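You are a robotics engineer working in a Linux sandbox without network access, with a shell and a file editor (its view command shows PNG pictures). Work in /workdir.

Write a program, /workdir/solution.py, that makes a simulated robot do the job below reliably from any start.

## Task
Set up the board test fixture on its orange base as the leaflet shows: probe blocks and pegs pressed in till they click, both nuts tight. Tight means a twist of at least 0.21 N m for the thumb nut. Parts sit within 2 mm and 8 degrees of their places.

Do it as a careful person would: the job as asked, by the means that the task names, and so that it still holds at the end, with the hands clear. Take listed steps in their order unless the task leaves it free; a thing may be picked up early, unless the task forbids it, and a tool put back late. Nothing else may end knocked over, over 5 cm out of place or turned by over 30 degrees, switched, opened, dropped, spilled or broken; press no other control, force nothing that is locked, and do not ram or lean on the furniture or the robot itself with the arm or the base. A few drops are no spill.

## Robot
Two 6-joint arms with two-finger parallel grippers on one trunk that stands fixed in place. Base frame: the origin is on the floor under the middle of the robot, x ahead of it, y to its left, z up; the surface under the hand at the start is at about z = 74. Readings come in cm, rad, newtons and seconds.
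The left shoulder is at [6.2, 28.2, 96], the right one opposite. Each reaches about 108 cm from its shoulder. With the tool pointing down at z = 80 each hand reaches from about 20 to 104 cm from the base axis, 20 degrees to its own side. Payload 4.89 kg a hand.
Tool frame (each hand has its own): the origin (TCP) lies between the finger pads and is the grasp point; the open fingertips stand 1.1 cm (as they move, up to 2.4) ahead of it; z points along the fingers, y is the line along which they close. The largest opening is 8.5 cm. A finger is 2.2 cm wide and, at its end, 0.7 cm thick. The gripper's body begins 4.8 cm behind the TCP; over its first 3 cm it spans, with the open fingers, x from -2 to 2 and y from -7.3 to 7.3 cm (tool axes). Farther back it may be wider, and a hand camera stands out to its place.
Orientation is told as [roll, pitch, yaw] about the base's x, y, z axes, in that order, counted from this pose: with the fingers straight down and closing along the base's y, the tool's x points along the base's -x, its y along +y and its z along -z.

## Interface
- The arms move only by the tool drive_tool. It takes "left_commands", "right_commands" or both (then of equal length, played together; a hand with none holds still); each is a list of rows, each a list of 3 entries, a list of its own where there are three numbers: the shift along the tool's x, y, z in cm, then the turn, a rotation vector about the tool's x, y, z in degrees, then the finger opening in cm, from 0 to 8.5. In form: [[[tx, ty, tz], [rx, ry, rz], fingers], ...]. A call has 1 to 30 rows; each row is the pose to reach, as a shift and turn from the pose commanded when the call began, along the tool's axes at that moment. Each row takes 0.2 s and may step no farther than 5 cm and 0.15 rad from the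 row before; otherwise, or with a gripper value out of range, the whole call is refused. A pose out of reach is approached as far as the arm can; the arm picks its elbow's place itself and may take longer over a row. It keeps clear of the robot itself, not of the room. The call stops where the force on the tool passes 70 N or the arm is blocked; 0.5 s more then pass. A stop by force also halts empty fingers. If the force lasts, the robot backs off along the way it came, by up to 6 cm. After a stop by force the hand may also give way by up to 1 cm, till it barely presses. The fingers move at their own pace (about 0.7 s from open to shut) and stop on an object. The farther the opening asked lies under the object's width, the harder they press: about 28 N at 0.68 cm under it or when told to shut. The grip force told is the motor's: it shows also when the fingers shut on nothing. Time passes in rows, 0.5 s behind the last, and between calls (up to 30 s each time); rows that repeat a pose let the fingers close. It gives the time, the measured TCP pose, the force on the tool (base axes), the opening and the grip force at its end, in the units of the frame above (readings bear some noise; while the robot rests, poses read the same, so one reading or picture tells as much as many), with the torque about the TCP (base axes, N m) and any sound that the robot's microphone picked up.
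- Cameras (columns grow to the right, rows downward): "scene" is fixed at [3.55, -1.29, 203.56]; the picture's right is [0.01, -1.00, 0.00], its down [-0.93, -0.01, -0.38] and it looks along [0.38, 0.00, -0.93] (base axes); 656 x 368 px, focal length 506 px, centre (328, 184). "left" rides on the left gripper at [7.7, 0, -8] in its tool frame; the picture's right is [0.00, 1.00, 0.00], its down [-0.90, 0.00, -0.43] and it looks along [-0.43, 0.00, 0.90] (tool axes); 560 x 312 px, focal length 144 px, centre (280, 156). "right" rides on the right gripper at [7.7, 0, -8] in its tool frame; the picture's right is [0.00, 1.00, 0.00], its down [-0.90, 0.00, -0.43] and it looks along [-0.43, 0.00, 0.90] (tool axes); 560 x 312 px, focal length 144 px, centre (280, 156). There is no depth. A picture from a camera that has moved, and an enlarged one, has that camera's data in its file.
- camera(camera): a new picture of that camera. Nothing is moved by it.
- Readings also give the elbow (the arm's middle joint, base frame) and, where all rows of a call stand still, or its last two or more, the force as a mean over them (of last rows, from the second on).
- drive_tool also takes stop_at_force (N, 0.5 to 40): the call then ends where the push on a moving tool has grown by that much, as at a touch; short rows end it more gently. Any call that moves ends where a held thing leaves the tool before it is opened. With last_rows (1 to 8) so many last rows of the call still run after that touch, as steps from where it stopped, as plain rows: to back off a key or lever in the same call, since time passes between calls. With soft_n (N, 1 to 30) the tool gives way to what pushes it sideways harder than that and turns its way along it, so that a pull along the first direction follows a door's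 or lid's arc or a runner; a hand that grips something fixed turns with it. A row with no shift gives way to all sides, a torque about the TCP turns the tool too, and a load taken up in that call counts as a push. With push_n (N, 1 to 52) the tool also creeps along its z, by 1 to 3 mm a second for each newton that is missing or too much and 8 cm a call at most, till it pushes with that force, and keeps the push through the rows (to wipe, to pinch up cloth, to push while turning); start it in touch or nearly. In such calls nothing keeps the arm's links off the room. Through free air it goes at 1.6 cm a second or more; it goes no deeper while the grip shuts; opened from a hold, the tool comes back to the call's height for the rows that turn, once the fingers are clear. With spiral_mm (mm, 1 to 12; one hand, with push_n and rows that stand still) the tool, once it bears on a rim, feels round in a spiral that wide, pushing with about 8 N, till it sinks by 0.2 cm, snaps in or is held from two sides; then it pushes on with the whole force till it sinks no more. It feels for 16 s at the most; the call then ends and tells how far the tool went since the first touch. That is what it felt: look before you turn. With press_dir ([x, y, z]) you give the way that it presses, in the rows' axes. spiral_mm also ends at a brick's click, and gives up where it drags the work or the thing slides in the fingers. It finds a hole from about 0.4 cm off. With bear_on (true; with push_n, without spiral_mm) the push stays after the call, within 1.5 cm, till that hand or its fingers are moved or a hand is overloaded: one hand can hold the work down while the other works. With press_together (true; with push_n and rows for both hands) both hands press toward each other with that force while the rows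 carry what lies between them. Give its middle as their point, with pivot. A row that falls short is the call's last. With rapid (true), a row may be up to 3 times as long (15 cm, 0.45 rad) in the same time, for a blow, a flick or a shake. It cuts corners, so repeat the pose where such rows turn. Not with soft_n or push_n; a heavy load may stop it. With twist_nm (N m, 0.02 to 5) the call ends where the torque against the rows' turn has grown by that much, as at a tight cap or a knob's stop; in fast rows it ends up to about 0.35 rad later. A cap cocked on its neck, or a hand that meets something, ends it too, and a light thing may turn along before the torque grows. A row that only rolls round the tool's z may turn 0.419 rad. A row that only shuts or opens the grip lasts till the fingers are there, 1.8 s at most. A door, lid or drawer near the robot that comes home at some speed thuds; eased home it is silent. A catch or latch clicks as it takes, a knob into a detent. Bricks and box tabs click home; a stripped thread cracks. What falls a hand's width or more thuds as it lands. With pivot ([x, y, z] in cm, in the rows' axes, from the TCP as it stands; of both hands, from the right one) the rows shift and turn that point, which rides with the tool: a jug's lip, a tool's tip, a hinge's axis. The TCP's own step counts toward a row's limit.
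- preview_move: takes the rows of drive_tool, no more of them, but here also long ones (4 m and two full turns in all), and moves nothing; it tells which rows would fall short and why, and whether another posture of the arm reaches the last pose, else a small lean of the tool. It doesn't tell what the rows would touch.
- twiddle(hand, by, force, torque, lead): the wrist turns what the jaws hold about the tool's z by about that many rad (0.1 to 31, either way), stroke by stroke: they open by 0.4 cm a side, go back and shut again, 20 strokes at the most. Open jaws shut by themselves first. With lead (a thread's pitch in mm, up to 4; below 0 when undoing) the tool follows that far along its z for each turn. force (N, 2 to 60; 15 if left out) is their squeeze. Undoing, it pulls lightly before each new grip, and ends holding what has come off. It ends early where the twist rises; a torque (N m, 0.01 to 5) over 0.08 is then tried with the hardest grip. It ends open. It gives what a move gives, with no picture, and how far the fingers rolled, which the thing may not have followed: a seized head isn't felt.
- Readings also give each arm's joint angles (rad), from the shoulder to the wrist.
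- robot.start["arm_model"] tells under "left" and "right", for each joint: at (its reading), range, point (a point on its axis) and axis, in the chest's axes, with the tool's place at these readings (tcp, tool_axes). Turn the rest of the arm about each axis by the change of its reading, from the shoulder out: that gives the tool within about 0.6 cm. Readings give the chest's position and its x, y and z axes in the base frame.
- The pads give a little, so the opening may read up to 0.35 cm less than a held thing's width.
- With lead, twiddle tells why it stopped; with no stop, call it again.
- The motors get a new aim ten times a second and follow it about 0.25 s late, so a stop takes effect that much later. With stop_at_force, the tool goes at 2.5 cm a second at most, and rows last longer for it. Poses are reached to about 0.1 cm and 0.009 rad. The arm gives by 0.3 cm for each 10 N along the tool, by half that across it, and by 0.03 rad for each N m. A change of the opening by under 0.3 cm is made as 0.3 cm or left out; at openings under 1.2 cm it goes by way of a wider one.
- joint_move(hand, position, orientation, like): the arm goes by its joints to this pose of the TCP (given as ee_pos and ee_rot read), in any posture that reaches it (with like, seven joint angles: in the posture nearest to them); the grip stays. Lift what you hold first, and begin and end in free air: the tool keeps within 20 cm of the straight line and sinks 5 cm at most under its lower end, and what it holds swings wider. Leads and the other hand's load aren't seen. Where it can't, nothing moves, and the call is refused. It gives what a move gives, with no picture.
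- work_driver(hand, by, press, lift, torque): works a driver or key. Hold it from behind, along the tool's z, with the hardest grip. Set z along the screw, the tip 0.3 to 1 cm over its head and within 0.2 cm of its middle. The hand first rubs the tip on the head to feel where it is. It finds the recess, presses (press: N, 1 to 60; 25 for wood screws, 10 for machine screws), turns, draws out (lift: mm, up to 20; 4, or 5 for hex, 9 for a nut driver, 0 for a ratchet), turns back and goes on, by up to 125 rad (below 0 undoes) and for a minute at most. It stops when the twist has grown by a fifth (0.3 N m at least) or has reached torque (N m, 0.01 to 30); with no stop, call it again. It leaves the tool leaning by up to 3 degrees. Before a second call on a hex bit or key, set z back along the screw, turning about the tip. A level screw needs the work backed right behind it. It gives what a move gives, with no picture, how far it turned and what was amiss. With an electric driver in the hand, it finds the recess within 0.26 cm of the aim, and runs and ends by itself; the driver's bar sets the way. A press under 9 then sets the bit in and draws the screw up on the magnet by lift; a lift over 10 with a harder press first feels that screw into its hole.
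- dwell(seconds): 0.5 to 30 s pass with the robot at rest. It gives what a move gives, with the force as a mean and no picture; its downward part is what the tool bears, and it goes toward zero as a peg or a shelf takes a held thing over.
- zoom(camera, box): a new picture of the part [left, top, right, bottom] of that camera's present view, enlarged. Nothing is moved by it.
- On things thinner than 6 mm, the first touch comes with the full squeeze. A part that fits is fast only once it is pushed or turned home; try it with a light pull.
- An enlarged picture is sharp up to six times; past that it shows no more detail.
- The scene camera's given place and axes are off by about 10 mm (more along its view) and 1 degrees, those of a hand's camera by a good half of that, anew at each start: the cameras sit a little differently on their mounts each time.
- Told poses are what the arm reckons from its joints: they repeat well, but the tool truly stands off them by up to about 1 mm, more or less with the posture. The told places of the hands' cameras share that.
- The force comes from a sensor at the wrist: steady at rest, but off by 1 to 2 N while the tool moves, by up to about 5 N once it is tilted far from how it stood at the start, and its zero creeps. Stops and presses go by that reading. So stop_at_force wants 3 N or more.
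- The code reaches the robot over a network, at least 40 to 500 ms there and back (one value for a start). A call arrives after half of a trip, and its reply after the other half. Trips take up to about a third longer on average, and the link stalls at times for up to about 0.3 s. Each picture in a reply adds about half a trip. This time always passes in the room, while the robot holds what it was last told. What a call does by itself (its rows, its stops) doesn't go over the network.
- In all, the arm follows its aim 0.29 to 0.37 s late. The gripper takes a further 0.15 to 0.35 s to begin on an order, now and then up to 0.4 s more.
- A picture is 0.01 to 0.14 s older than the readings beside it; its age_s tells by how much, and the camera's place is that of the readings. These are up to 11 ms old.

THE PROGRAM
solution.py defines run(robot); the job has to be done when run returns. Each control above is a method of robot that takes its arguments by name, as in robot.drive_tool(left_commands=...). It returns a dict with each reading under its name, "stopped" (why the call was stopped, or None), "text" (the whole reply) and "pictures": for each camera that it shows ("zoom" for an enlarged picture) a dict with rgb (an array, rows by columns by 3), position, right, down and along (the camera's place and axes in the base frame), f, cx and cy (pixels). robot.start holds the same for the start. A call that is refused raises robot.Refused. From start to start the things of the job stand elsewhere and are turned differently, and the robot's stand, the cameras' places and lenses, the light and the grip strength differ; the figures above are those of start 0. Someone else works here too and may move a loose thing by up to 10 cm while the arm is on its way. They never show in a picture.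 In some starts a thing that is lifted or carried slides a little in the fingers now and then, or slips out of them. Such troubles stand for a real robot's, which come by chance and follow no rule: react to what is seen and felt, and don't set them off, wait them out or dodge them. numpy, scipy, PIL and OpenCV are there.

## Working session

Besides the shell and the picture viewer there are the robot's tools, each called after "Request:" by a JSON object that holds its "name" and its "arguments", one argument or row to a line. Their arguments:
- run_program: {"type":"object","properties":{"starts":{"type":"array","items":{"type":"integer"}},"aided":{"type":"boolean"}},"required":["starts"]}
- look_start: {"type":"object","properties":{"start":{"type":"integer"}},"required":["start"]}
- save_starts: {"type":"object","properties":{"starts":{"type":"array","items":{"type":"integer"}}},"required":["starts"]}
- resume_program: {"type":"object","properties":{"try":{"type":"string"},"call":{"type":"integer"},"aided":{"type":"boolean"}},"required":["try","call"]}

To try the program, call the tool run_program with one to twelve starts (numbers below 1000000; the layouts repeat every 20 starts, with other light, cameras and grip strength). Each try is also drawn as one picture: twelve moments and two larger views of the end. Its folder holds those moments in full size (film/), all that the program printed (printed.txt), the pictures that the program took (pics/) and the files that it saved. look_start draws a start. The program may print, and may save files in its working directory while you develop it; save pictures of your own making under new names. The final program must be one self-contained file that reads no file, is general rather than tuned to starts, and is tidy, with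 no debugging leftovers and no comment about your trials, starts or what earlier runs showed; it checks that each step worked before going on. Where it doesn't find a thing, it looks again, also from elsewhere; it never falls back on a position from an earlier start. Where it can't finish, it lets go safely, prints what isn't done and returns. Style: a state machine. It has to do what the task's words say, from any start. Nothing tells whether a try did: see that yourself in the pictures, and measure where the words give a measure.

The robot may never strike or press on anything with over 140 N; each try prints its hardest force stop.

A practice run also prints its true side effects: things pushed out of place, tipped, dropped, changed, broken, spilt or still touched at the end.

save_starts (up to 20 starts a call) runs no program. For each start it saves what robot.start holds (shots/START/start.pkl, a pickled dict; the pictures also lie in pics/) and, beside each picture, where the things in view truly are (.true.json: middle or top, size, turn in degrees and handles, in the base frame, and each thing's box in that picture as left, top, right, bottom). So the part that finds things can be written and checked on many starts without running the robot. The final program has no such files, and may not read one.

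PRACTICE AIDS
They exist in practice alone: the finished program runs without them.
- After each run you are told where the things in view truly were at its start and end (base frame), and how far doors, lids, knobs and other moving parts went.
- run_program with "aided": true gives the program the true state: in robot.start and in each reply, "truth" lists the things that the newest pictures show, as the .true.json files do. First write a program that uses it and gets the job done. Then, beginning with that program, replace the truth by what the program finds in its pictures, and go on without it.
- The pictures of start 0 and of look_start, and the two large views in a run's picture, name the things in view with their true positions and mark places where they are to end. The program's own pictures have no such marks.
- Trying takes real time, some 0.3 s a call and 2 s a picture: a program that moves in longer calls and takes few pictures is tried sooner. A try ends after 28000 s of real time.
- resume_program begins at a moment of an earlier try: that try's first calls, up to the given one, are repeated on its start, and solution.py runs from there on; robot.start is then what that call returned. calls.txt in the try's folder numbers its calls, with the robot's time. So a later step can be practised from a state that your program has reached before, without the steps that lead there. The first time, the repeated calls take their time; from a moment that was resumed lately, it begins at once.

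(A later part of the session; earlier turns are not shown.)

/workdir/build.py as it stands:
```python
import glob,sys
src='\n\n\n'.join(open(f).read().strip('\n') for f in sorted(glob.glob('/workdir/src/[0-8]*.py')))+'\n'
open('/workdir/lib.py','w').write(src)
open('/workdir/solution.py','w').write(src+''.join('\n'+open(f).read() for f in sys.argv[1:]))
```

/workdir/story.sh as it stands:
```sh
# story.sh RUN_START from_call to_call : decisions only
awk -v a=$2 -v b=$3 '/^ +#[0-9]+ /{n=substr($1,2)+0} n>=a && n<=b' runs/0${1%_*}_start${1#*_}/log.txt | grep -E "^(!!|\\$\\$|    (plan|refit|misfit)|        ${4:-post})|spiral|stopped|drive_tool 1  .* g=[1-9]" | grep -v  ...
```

```bash
cd /workdir; cat hook_until.py; for r in 162 164 163 168 161 160; do echo $r $(grep -B3 -m1 -E "^!! No .* within reach" runs/033_start$r/log.txt | grep "== choose"); done; grep "== choose \[bridge" runs/033_start160/log.txt | head -3;  grep "== choose \[sleeve 9" runs/033_start167/log.txt
```

```text
_choose = Job.choose
FIRST = []
def _ch(self):
    FIRST.append(self.step.kind)
    if self.step.kind is not FIRST[0]:
        say('END kind done', NOW['clock']); raise KeyboardInterrupt
    return _choose(self)
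Job.choose = _ch
NOW['limit'] = (NOW['n'] + 260, 2800)
162 == choose [yellow block 1] t=188 cpu=62 call=108
164 == choose [red block 0] t=138 cpu=84 call=87
163 == choose [green block 3] t=312 cpu=148 call=190
168 == choose [sleeve 9] t=588 cpu=121 call=314
161 == choose [nut 13] t=910 cpu=183 call=545
160
== choose [bridge 11] t=761 cpu=184 call=414
== choose [bridge 11] t=809 cpu=212 call=453
== choose [bridge 11] t=889 cpu=249 call=495
== choose [sleeve 9] t=903 cpu=320 call=492
== choose [sleeve 9] t=935 cpu=403 call=516
```

```bash
cd /workdir; cp hook_until.py hook.py; printf "033_start162 108\n033_start164 87\n033_start163 190\n033_start168 314\n" > RESUME; python build.py dev.py
```

```text
(no output)
```

Request:
{"name": "resume_program", "arguments": {
  "try": "033_start162",
  "call": 108,
  "aided": true
}}

```text
start 162: the program ran to its end; ended at 324 s after 64 calls; force stops 0; side effects: none; picture: runs/034_start162/film.png
truly, at the start (base frame, cm): fixture base middle [60.5, -4.0, 79.6], turned 174.0 degrees; support post middle [47.1, 14.0, 79.0], turned -96.0 degrees; support post middle [51.6, 13.5, 79.0], turned -96.0 degrees; support post middle [56.2, 13.0, 79.0], turned -96.0 degrees; support post middle [60.8, 12.5, 79.0], turned -96.0 degrees; main board middle [70.7, -27.0, 76.0], turned 84.0 degrees; pressure bridge middle [44.2, -7.0, 76.3], turned -92.0 degrees; spacer sleeve middle [49.3, -24.3, 77.4], turned 44.0 degrees; spacer sleeve middle [42.2, -40.4, 76.6], turned 37.0 degrees; blue probe block middle [46.6, 9.5, 78.7], turned -96.0 degrees; red probe block middle [51.2, 9.0, 78.7], turned -96.0 degrees; green probe block middle [55.7, 8.5, 78.7], turned -96.0 degrees; yellow probe block middle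 [60.3, 8.0, 78.7], turned -96.0 degrees; pressure peg middle [72.2, 7.1, 74.6], turned -43.0 degrees; pressure peg middle [36.2, 4.5, 74.6], turned -60.0 degrees; pressure peg middle [68.3, 27.2, 74.6], turned 35.0 degrees
truly, at the end (base frame, cm): fixture base middle [60.5, -4.0, 79.6], turned 174.0 degrees; support post middle [47.1, 14.0, 79.0], turned -96.0 degrees; support post middle [51.6, 13.5, 79.0], turned -96.0 degrees; support post middle [56.2, 13.0, 79.0], turned -96.0 degrees; support post middle [60.8, 12.5, 79.0], turned -96.0 degrees; main board middle [70.7, -27.0, 76.0], turned 84.0 degrees; pressure bridge middle [44.2, -7.0, 76.3], turned -92.0 degrees; spacer sleeve middle [49.3, -24.3, 77.4], turned 44.0 degrees; spacer sleeve middle [42.2, -40.4, 76.6], turned 37.0 degrees; blue probe block middle [46.6, 9.5, 78.7], turned -96.0 degrees; red probe block middle [63.7, -5.1, 77.9], turned 174.0 degrees; green probe block middle [55.7, 8.5, 78.7], turned -96.0 degrees; yellow probe block middle [61.7, -3.3, 77.9], turned 175.0 degrees; pressure peg middle [72.2, 7.1, 74.6], turned -43.0 degrees; pressure peg middle [36.2, 4.5, 74.6], turned -60.0 degrees; pressure peg middle [68.3, 27.2, 74.6], turned 35.0 degrees
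```

Request:
{"name": "resume_program", "arguments": {
  "try": "033_start164",
  "call": 87,
  "aided": true
}}

```text
start 164: the program ran to its end; ended at 438 s after 136 calls; force stops 0; side effects: none; picture: runs/035_start164/film.png
truly, at the start (base frame, cm): fixture base middle [68.7, -2.0, 79.6], turned -90.0 degrees; support post middle [65.5, 22.2, 79.0], turned -106.0 degrees; support post middle [69.9, 21.0, 79.0], turned -106.0 degrees; support post middle [74.3, 19.7, 79.0], turned -106.0 degrees; support post middle [78.7, 18.4, 79.0], turned -106.0 degrees; main board middle [74.0, -22.9, 76.5], turned 166.0 degrees; pressure bridge middle [53.5, -0.9, 76.3], turned -96.0 degrees; spacer sleeve middle [49.1, -25.5, 74.9], turned -89.0 degrees; spacer sleeve middle [46.2, -23.4, 76.6], turned 12.0 degrees; blue probe block middle [64.2, 17.9, 78.7], turned -106.0 degrees; red probe block middle [68.7, 16.6, 78.7], turned -106.0 degrees; green probe block middle [73.1, 15.4, 78.7], turned -106.0 degrees; yellow probe block middle [77.5, 14.1, 78.7], turned -106.0 degrees; pressure peg middle [46.2, -5.5, 74.6], turned -113.0 degrees; pressure peg middle [52.4, 27.6, 74.6], turned 34.0 degrees; pressure peg middle [79.0, -2.5, 74.6], turned 37.0 degrees
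truly, at the end (base frame, cm): fixture base middle [68.7, -2.0, 79.6], turned -90.0 degrees; support post middle [65.5, 22.2, 79.0], turned -106.0 degrees; support post middle [69.9, 21.0, 79.0], turned -106.0 degrees; support post middle [74.3, 19.7, 79.0], turned -106.0 degrees; support post middle [78.7, 18.4, 79.0], turned -106.0 degrees; main board middle [74.0, -22.9, 76.5], turned 166.0 degrees; pressure bridge middle [53.5, -0.9, 76.3], turned -96.0 degrees; spacer sleeve middle [49.1, -25.5, 74.9], turned -89.0 degrees; spacer sleeve middle [46.2, -23.4, 76.6], turned 12.0 degrees; blue probe block middle [64.2, 17.9, 78.7], turned -106.0 degrees; red probe block middle [69.5, 1.3, 77.9], turned -90.0 degrees; green probe block middle [73.1, 15.4, 78.7], turned -106.0 degrees; yellow probe block middle [77.5, 14.1, 78.7], turned -106.0 degrees; pressure peg middle [46.2, -5.5, 74.6], turned -113.0 degrees; pressure peg middle [52.4, 27.6, 74.6], turned 34.0 degrees; pressure peg middle [79.0, -2.5, 74.6], turned 37.0 degrees
```

```bash
cd /workdir; for d in runs/034_start162 runs/035_start164; do echo "## $d"; grep -E "^(== |!!|END|    (plan|refit|misfit))|stopped|drive_tool 1  .* g=[1-9]|        (red|yellow) block" $d/log.txt | sed 's/ Mz=[-0-9.]*//; s/{[^}]*}//; s/  */ /g; s/ cpu=[0-9]*//' | cut -c1-150 | head -52; done
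```

```text
## runs/034_start162
== choose [yellow block 1] t=0 call=109
 plan: False
!! No yellow block is within reach; looking again.
== examine [yellow block 1] t=0 call=109
 refit: True yellow block [61.89 3.46 74.85] yaw 35.7 tilt 0.0 score 0.76
 plan: True left yellow block at [61.89 3.46 75.62] tilt 0 w 1.3 open 3.4 cost 1.38 final None
== locate [yellow block 1] t=196 call=112
 refit: True yellow block [61.82 3.52 74.85] yaw 35.4 tilt 0.0 score 0.83
 plan: True left yellow block at [61.82 3.52 75.62] tilt 0 w 1.3 open 3.4 cost 0.99 final None
 refit: True yellow block [61.92 3.45 75.02] yaw 35.4 tilt 0.6 score 0.83
== pick [yellow block 1] t=206 call=116
 #120 drive_tool 1 t=213 l p=[61.91 3.86 78.08] F=[-0.4 0.1 0.4] w=1.32 g=28 
== set_down [yellow block 1] t=215 call=121
 #123 drive_tool 10 t=221 l p=[60.2 25.78 78.12] F=[-0.4 0.5 0.7] w=1.32 g=27 stopped in row 10 (left hand): force; 
 #124 drive_tool 1 t=222 l p=[60.21 25.78 78.13] F=[-0.3 0.2 0.2] w=1.32 g=28 
== survey [yellow block 1] t=225 call=126
 yellow block [60.26 25.23 74.85] yaw -1.1 tilt 0.0 0.72
== choose [yellow block 1] t=255 call=151
 plan: True left yellow block at [60.26 25.23 75.62] tilt 0 w 2.4 open 3.6 cost 0.14 final (True, array([61.66, -3.26, 77.2 ]))
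== locate [yellow block 1] t=255 call=151
 refit: True yellow block [60.25 25.24 74.85] yaw 0.0 tilt 0.0 score 0.81
 plan: True left yellow block at [60.25 25.24 75.62] tilt 0 w 2.4 open 3.6 cost 0.07 final (True, array([61.66, -3.26, 77.2 ]))
 refit: True yellow block [60.26 25.21 74.85] yaw 0.6 tilt 0.0 score 0.70
== pick [yellow block 1] t=294 call=156
 #160 drive_tool 1 t=301 l p=[60.25 25.17 77.61] F=[-0.7 -0.1 0.6] w=2.40 g=28 
== carry [yellow block 1] t=303 call=161
== seat [yellow block 1] t=310 call=164
 #165 drive_tool 1 t=312 l p=[61.59 -3.31 81.47] F=[-0.3 -0.3 0.2] w=2.40 g=28 
 #166 drive_tool 1 t=313 l p=[61.6 -3.3 81.47] F=[-0.1 -0.1 0.2] w=2.40 g=28 
 #167 drive_tool 13 t=316 l p=[61.66 -3.29 80.55] F=[-0.3 0.4 1.2] w=2.40 g=28 stopped in row 12 (left hand): force; 
 #168 drive_tool 2 t=319 l p=[61.68 -3.29 79.77] F=[ 0.5 -0.7 1.3] w=2.40 g=28 the left tool went since the first touch: [0.01, -0.01, -0.74]|heard: s
 #169 drive_tool 1 t=320 l p=[61.67 -3.29 79.77] F=[-0.2 -0.4 0.3] w=2.40 g=27 
== check [yellow block 1] t=323 call=171
 misfit: 0.08576980948372123 yellow block [61.58 -3.28 77.24] yaw 175.0 tilt 0.0 score 0.70
END kind done 323.4
## runs/035_start164
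== choose [red block 0] t=0 call=88
 plan: False
!! No red block is within reach; looking again.
== examine [red block 0] t=0 call=88
 refit: False red block [70.34 13.23 75.74] yaw 56.7 tilt 116.9 score 0.40
 refit: False red block [70.34 13.23 75.74] yaw 56.7 tilt 116.9 score 0.40
!! The red block is not where it was seen; looking again.
== survey [red block 0] t=149 call=93
 yellow block [77.65 14.18 77.93] yaw 74.0 tilt 0.0 0.76
 red block [69.4 2.26 77.85] yaw 89.6 tilt 90.0 0.34
== choose [red block 0] t=181 call=118
 plan: True right red block at [69.4 1.49 77.85] tilt 60 w 2.4 open 3.2 cost 3.56 final (False, array([ 87.37, -26.14, 74.65]))
== locate [red block 0] t=181 call=118
 refit: False red block [69.4 2.26 77.85] yaw 89.6 tilt 90.0 score 0.34
 refit: False red block [69.4 2.26 77.85] yaw 89.6 tilt 90.0 score 0.34
!! The red block is not where it was seen; looking again.
== survey [red block 0] t=221 call=123
 yellow block [77.62 14.15 77.93] yaw 74.2 tilt 0.0 0.74
 red block [70.28 13.23 75.95] yaw 66.2 tilt 127.2 0.33
== choose [red block 0] t=249 call=148
 plan: True right red block at [70.63 12.72 75.48] tilt 0 w 1.3 open 4.6 cost 2.92 final None
== locate [red block 0] t=249 call=148
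 refit: True red block [70.3 13.13 75.95] yaw 67.9 tilt 127.2 score 0.53
 plan: True right red block at [70.67 12.64 75.48] tilt 0 w 1.3 open 4.2 cost 1.79 final None
 refit: True red block [70.16 12.95 76.36] yaw 74.2 tilt 135.2 score 0.67
 plan: True right red block at [70.54 12.56 75.81] tilt 0 w 1.3 open 4.5 cost 1.82 final None
 refit: True red block [70.15 12.95 76.36] yaw 74.2 tilt 135.2 score 0.65
== pick [red block 0] t=295 call=155
 #161 drive_tool 1 t=304 r p=[70.43 11.66 77.79] F=[ 0.7 -0.4 0.3] w=3.00 g=36 
== set_down [red block 0] t=306 call=162
 #164 drive_tool 10 t=312 r p=[83.19 4.59 77.83] F=[0.5 0.5 1.2] w=3.00 g=36 stopped in row 10 (right hand): force; 
 #165 drive_tool 1 t=313 r p=[83.19 4.59 77.84] F=[0.6 0.4 0.7] w=3.00 g=35 
== survey [red block 0] t=316 call=167
 yellow block [77.63 14.2 77.93] yaw 73.9 tilt 0.0 0.67
 red block [84.08 7.55 74.65] yaw 97.4 tilt 90.0 0.67
== choose [red block 0] t=339 call=186
 plan: True right red block at [84.18 6.79 74.65] tilt 30 w 2.4 open 3.6 cost 2.17 final (False, array([68.81, 16.73, 77.93]))
== locate [red block 0] t=339 call=186
 refit: True red block [84.02 7.46 74.65] yaw 97.2 tilt 90.0 score 0.71
 plan: True right red block at [84.12 6.69 74.65] tilt 30 w 2.4 open 3.6 cost 1.58 final (False, array([68.81, 16.73, 77.93]))
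 refit: True red block [84. 7.57 74.65] yaw 97.9 tilt 90.0 score 0.58
== pick [red block 0] t=380 call=191
 #195 drive_tool 1 t=387 r p=[84.29 5.11 76.29] F=[2.4 0.4 0.8] w=2.40 g=35 
== carry [red block 0] t=389 call=196
== seat [red block 0] t=396 call=198
 #199 drive_tool 1 t=398 r p=[68.37 15.1 81.87] F=[1.9 0.4 0.4] w=2.40 g=36 
 #201 drive_tool 1 t=402 r p=[68.33 15.13 80.68] F=[1.7 0.6 0.6] w=2.40 g=36 
== choose [red block 0] t=404 call=203
 plan: True right red block at [68.81 16.73 78.71] tilt 0 w 2.4 open 3.2 cost 1.46 final (True, array([69.63, 1.29, 77.2 ]))
== locate [red block 0] t=404 call=203
 refit: True red block [68.77 16.6 77.93] yaw 74.7 tilt 0.0 score 0.75
 plan: True right red block at [68.77 16.6 78.71] tilt 0 w 2.4 open 3.2 cost 1.50 final (True, array([69.63, 1.29, 77.2 ]))
```

```bash
cd /workdir && ls && cat RESUME; cat p41.sh; wc -l src/*.py
```

```text
RESUME
ana.py
build.py
cal004.pkl
crop.py
data
data.py
dbg.py
dev.py
drops.sh
e1.py
e2.py
e70.py
e71.py
e72.py
e73.py
e74.py
e75.py
e76.py
e80.py
e81.py
e82.py
e83.py
e84.py
e85.py
e86.py
e87.py
e88.py
e90.py
e91.py
e92.py
e93.py
e94.py
e95.py
e96.py
edit.py
explib.py
held.py
hook.py
hook_drop.py
hook_stress.py
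hook_until.py
lib.py
lint.py
log.txt
mc.py
mc2.py
mc3.py
mc4.py
mc5.py
meas.py
mont.py
p41.sh
p60.py
p61.py
pics
runs
sh.py
shots
show.py
solution.py
src
src_bak10
src_bak11
src_bak12
src_bak6
src_bak7
src_bak8
src_bak9
start0
story.sh
summ.sh
t1.py
t10.py
t100.py
t101.py
t102.py
t103.py
t104.py
t105.py
t106.py
t107.py
t108.py
t109.py
t11.py
t110.py
t111.py
t112.py
t113.py
t114.py
t115.py
t116.py
t117.py
t118.py
t119.py
t12.py
t120.py
t121.py
t13.py
t14.py
t15.py
t16.py
t17.py
t18.py
t19.py
t2.py
t20.py
t21.py
t22.py
t23.py
t24.py
t25.py
t26.py
t27.py
t3.py
t30.py
t31.py
t4.py
t40.py
t41.py
t42.py
t43.py
t44.py
t45.py
t46.py
t5.py
t50.py
t51.py
t52.py
t53.py
t54.py
t55.py
t56.py
t57.py
t58.py
t6.py
t60.py
t61.py
t62.py
t63.py
t64.py
t65.py
t66.py
t67.py
t68.py
t69.py
t7.py
t70.py
t71.py
t72.py
t73.py
t74.py
t75.py
t76.py
t77.py
t78.py
t79.py
t8.py
t80.py
t81.py
t82.py
t83.py
t84.py
t85.py
t86.py
t87.py
t88.py
t89.py
t9.py
t90.py
t91.py
t92.py
t93.py
t94.py
t95.py
t96.py
t97.py
t98.py
t99.py
two.sh
v
x1.py
x10.py
x2.py
x3.py
x4.py
x5.py
x6.py
x7.py
x8.py
x9.py
033_start162 108
033_start164 87
033_start163 190
033_start168 314
(OMP_NUM_THREADS=1 python t41.py 0 1 2 3 4 5 6 7 8 9 > /tmp/a.txt 2>&1 & OMP_NUM_THREADS=1 python t41.py 10 11 12 13 14 15 16 17 18 19 > /tmp/b.txt 2>&1; wait); cat /tmp/a.txt /tmp/b.txt
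   186 src/00_head.py
   219 src/10_parts.py
   214 src/20_vision.py
   281 src/30_find.py
   322 src/35_bench.py
   229 src/40_arm.py
   224 src/45_plan.py
   569 src/50_job.py
  2244 total
```

```bash
cd /workdir && rm -f hook.py RESUME STOP && cp -r src src_bak13 && python build.py && python lint.py; cat build.py; cat t41.py; cat src/00_head.py
```

```text
unused top ['run']
unused method Job calibrate
unused method Job survey
unused method Job choose
unused method Job examine
unused method Job locate
unused method Job pick
unused method Job carry
unused method Job seat
unused method Job tighten
unused method Job press
unused method Job check
unused method Job recover
unused method Job set_down
unused method Job finish
unread attrs set()
undefined []
long []
import glob,sys
src='\n\n\n'.join(open(f).read().strip('\n') for f in sorted(glob.glob('/workdir/src/[0-8]*.py')))+'\n'
open('/workdir/lib.py','w').write(src)
open('/workdir/solution.py','w').write(src+''.join('\n'+open(f).read() for f in sys.argv[1:]))
from t25 import *
def job_for(s):
    class F: start=pickle.load(open(f'shots/{s}/start.pkl','rb'))
    j=Job(F); j.bench=bench(s); j.tell=lambda t:None; return j
def simulate(j,out,upto=0):
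    B=j.bench
    while len(j.steps)>upto:
        st=j.step; k=st.kind
        r=j.choose()
        if r is not State.LOCATE:
            if st.failures<=3: out.append(f"({k.name} fail {st.failures})"); continue
            out.append(k.name+':FAIL'); B.loose.remove(B.all_of(k)[0])
        else:
            g=j.grip; kk=g.thing.kind
            if g.tilt or not j.seat_aim.final or g.room<.25: out.append(f"{kk.name[:3]}{g.arm.side[0].upper()}{np.degrees(g.tilt):.0f}{'' if g.tilt<3 else '/%.1f'%g.width}:{g.room:.2f}{'' if j.seat_aim.final else '>relay' if kk is k else '>EARLY'}")
            B.lift(g.thing); g.arm.T=j.seat_aim.T@g.G
            if not j.seat_aim.final:
                B.loose.append(Thing(kk,j.seat_aim.T)); st.relays+=1
                if st.relays<5: continue
        B.fitted.append(Thing(k,shifted(st.place,-THREAD*UP*(k is NUT_KIND)))); j.steps.pop(0)
if __name__=='__main__':
  for s in map(int,sys.argv[1:]):
    j=job_for(s); out=[]; t0=time.time(); simulate(j,out)
    print(s,'%.0fs'%(time.time()-t0),' '.join(out).replace(':0.60',''),flush=True)
"""Sets up the board test fixture in the order of its leaflet.

Lengths are in cm, angles in rad, and poses are 4 x 4 matrices in the robot's base frame.
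A part's own z points up when the part stands as it does in the finished fixture.
"""
import collections
import copy
import enum
import functools
import itertools
import math

import cv2
import numpy as np
from scipy import fft
from scipy.optimize import least_squares
from scipy.spatial.transform import Rotation

# ---------------------------------------------------------------- geometry

UP = np.array([0.0, 0.0, 1.0])
FINGERS_DOWN = np.diag([-1.0, 1.0, -1.0])
PI = math.pi
rad = math.radians
norm = np.linalg.norm


def unit(v):
    v = np.asarray(v, float)
    return v / np.maximum(norm(v, axis=-1, keepdims=True), 1e-12)


def wrap(angle):
    return (angle + PI) % (2 * PI) - PI


def turn(vector):
    return cv2.Rodrigues(np.asarray(vector, float))[0]


def turn_vector(R):
    return Rotation.from_matrix(R).as_rotvec()


def turn_z(angle):
    c, s = math.cos(angle), math.sin(angle)
    return np.array([[c, -s, 0.0], [s, c, 0.0], [0.0, 0.0, 1.0]])


def turn_onto(a, b):
    """The shortest turn that takes direction a to direction b."""
    a, b = unit(a), unit(b)
    axis = np.cross(a, b)
    return turn(unit(axis) * math.atan2(norm(axis), a @ b))


def angle_between(a, b):
    return math.acos(float(np.clip(unit(a) @ unit(b), -1, 1)))


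def pose(p=(0, 0, 0), R=None):
    T = np.eye(4)
    T[:3, 3] = p
    if R is not None:
        T[:3, :3] = R
    return T


def flat(x, y, z, yaw=0.0):
    return pose((x, y, z), turn_z(yaw))


def inverse(T):
    R = T[:3, :3].T
    return pose(-R @ T[:3, 3], R)


def carry(T, points):
    return np.asarray(points, float) @ T[:3, :3].T + T[:3, 3]


def shifted(T, shift):
    return pose(T[:3, 3] + shift, T[:3, :3])


def yaw_of(T):
    return math.atan2(T[1, 0], T[0, 0])


def tilt_of(T):
    return angle_between(T[:3, 2], UP)


def heading(angle):
    return np.array([math.cos(angle), math.sin(angle), 0.0])


def gap(A, B):
    return float(norm(A[:3, 3] - B[:3, 3]))


def turn_between(A, B):
    return float(norm(turn_vector(A[:3, :3].T @ B[:3, :3])))


def hand_turn(yaw, lean=(0.0, 0.0)):
    """Tool axes for fingers down, turned by yaw and then leant about a level rotation vector."""
    return turn((lean[0], lean[1], 0.0)) @ turn_z(yaw) @ FINGERS_DOWN


def yaw_and_lean(R):
    lean = turn_onto(-UP, R[:, 2])
    return yaw_of(lean.T @ R @ FINGERS_DOWN), turn_vector(lean)[:2]


def hand_yaw(T):
    return yaw_and_lean(T[:3, :3])[0]


class Solid:
    """A box, or a cylinder along its z, given by its middle and half sizes."""

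    def __init__(self, T, half, is_round=False):
        self.T, self.half, self.is_round = T, np.array(half, float), is_round
        self.reach = float(norm(self.half))

    def moved(self, T):
        return Solid(T @ self.T, self.half, self.is_round)

    def corners(self):
        return carry(self.T, np.array(list(itertools.product((-1, 1), repeat=3))) * self.half)

    def distance(self, points):
        q = (points - self.T[:3, 3]) @ self.T[:3, :3]
        if self.is_round:
            d = np.stack([np.hypot(q[..., 0], q[..., 1]) - self.half[0], np.abs(q[..., 2]) - self.half[2]], -1)
        else:
            d = np.abs(q) - self.half
        return norm(np.maximum(d, 0), axis=-1) + np.minimum(d.max(-1), 0)

    def hides(self, points, eye, shrink=0.03):
        """Which points lie behind this solid as seen from the eye."""
        R, half = self.T[:3, :3], self.half - shrink
        o = (eye - self.T[:3, 3]) @ R
        d = (points - eye) @ R
        d = np.where(np.abs(d) < 1e-9, 1e-9, d)
        a, b = (-half - o) / d, (half - o) / d
        enter, leave = np.minimum(a, b).max(1), np.maximum(a, b).min(1)
        if self.is_round:
            aa, bb = (d[:, :2] ** 2).sum(1), d[:, :2] @ o[:2]
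            root = bb ** 2 - aa * (o[:2] @ o[:2] - half[0] ** 2)
            span = np.sqrt(np.maximum(root, 0))
            enter, leave = np.maximum(enter, (-bb - span) / aa), np.minimum(leave, (-bb + span) / aa)
        return (enter < leave) & (enter < 1) & (leave > 0)


def box(x, y, half_x, half_y, z0, z1):
    return Solid(pose((x, y, (z0 + z1) / 2)), (half_x, half_y, (z1 - z0) / 2))


def rod(x, y, radius, z0, z1):
    return Solid(pose((x, y, (z0 + z1) / 2)), (radius, radius, (z1 - z0) / 2), True)


def moved(solids, T):
    return [s.moved(T) for s in solids]


def clearance(balls, solids, limit=5.0):
    """The least distance from balls (rows of x, y, z, radius) to solids, at most the limit."""
    centres, radii = balls[:, :3], balls[:, 3]
    low, high = (centres - radii[:, None]).min(0), (centres + radii[:, None]).max(0)
    least = limit
    for solid in solids:
        middle = solid.T[:3, 3]
        if norm(middle - np.clip(middle, low, high)) - solid.reach < least:
            least = min(least, float((solid.distance(centres) - radii).min()))
    return least


def carry_balls(T, balls):
    return np.c_[carry(T, balls[:, :3]), balls[:, 3]]


def lowest(T, balls):
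    return float((carry(T, balls[:, :3])[:, 2] - balls[:, 3]).min())
```

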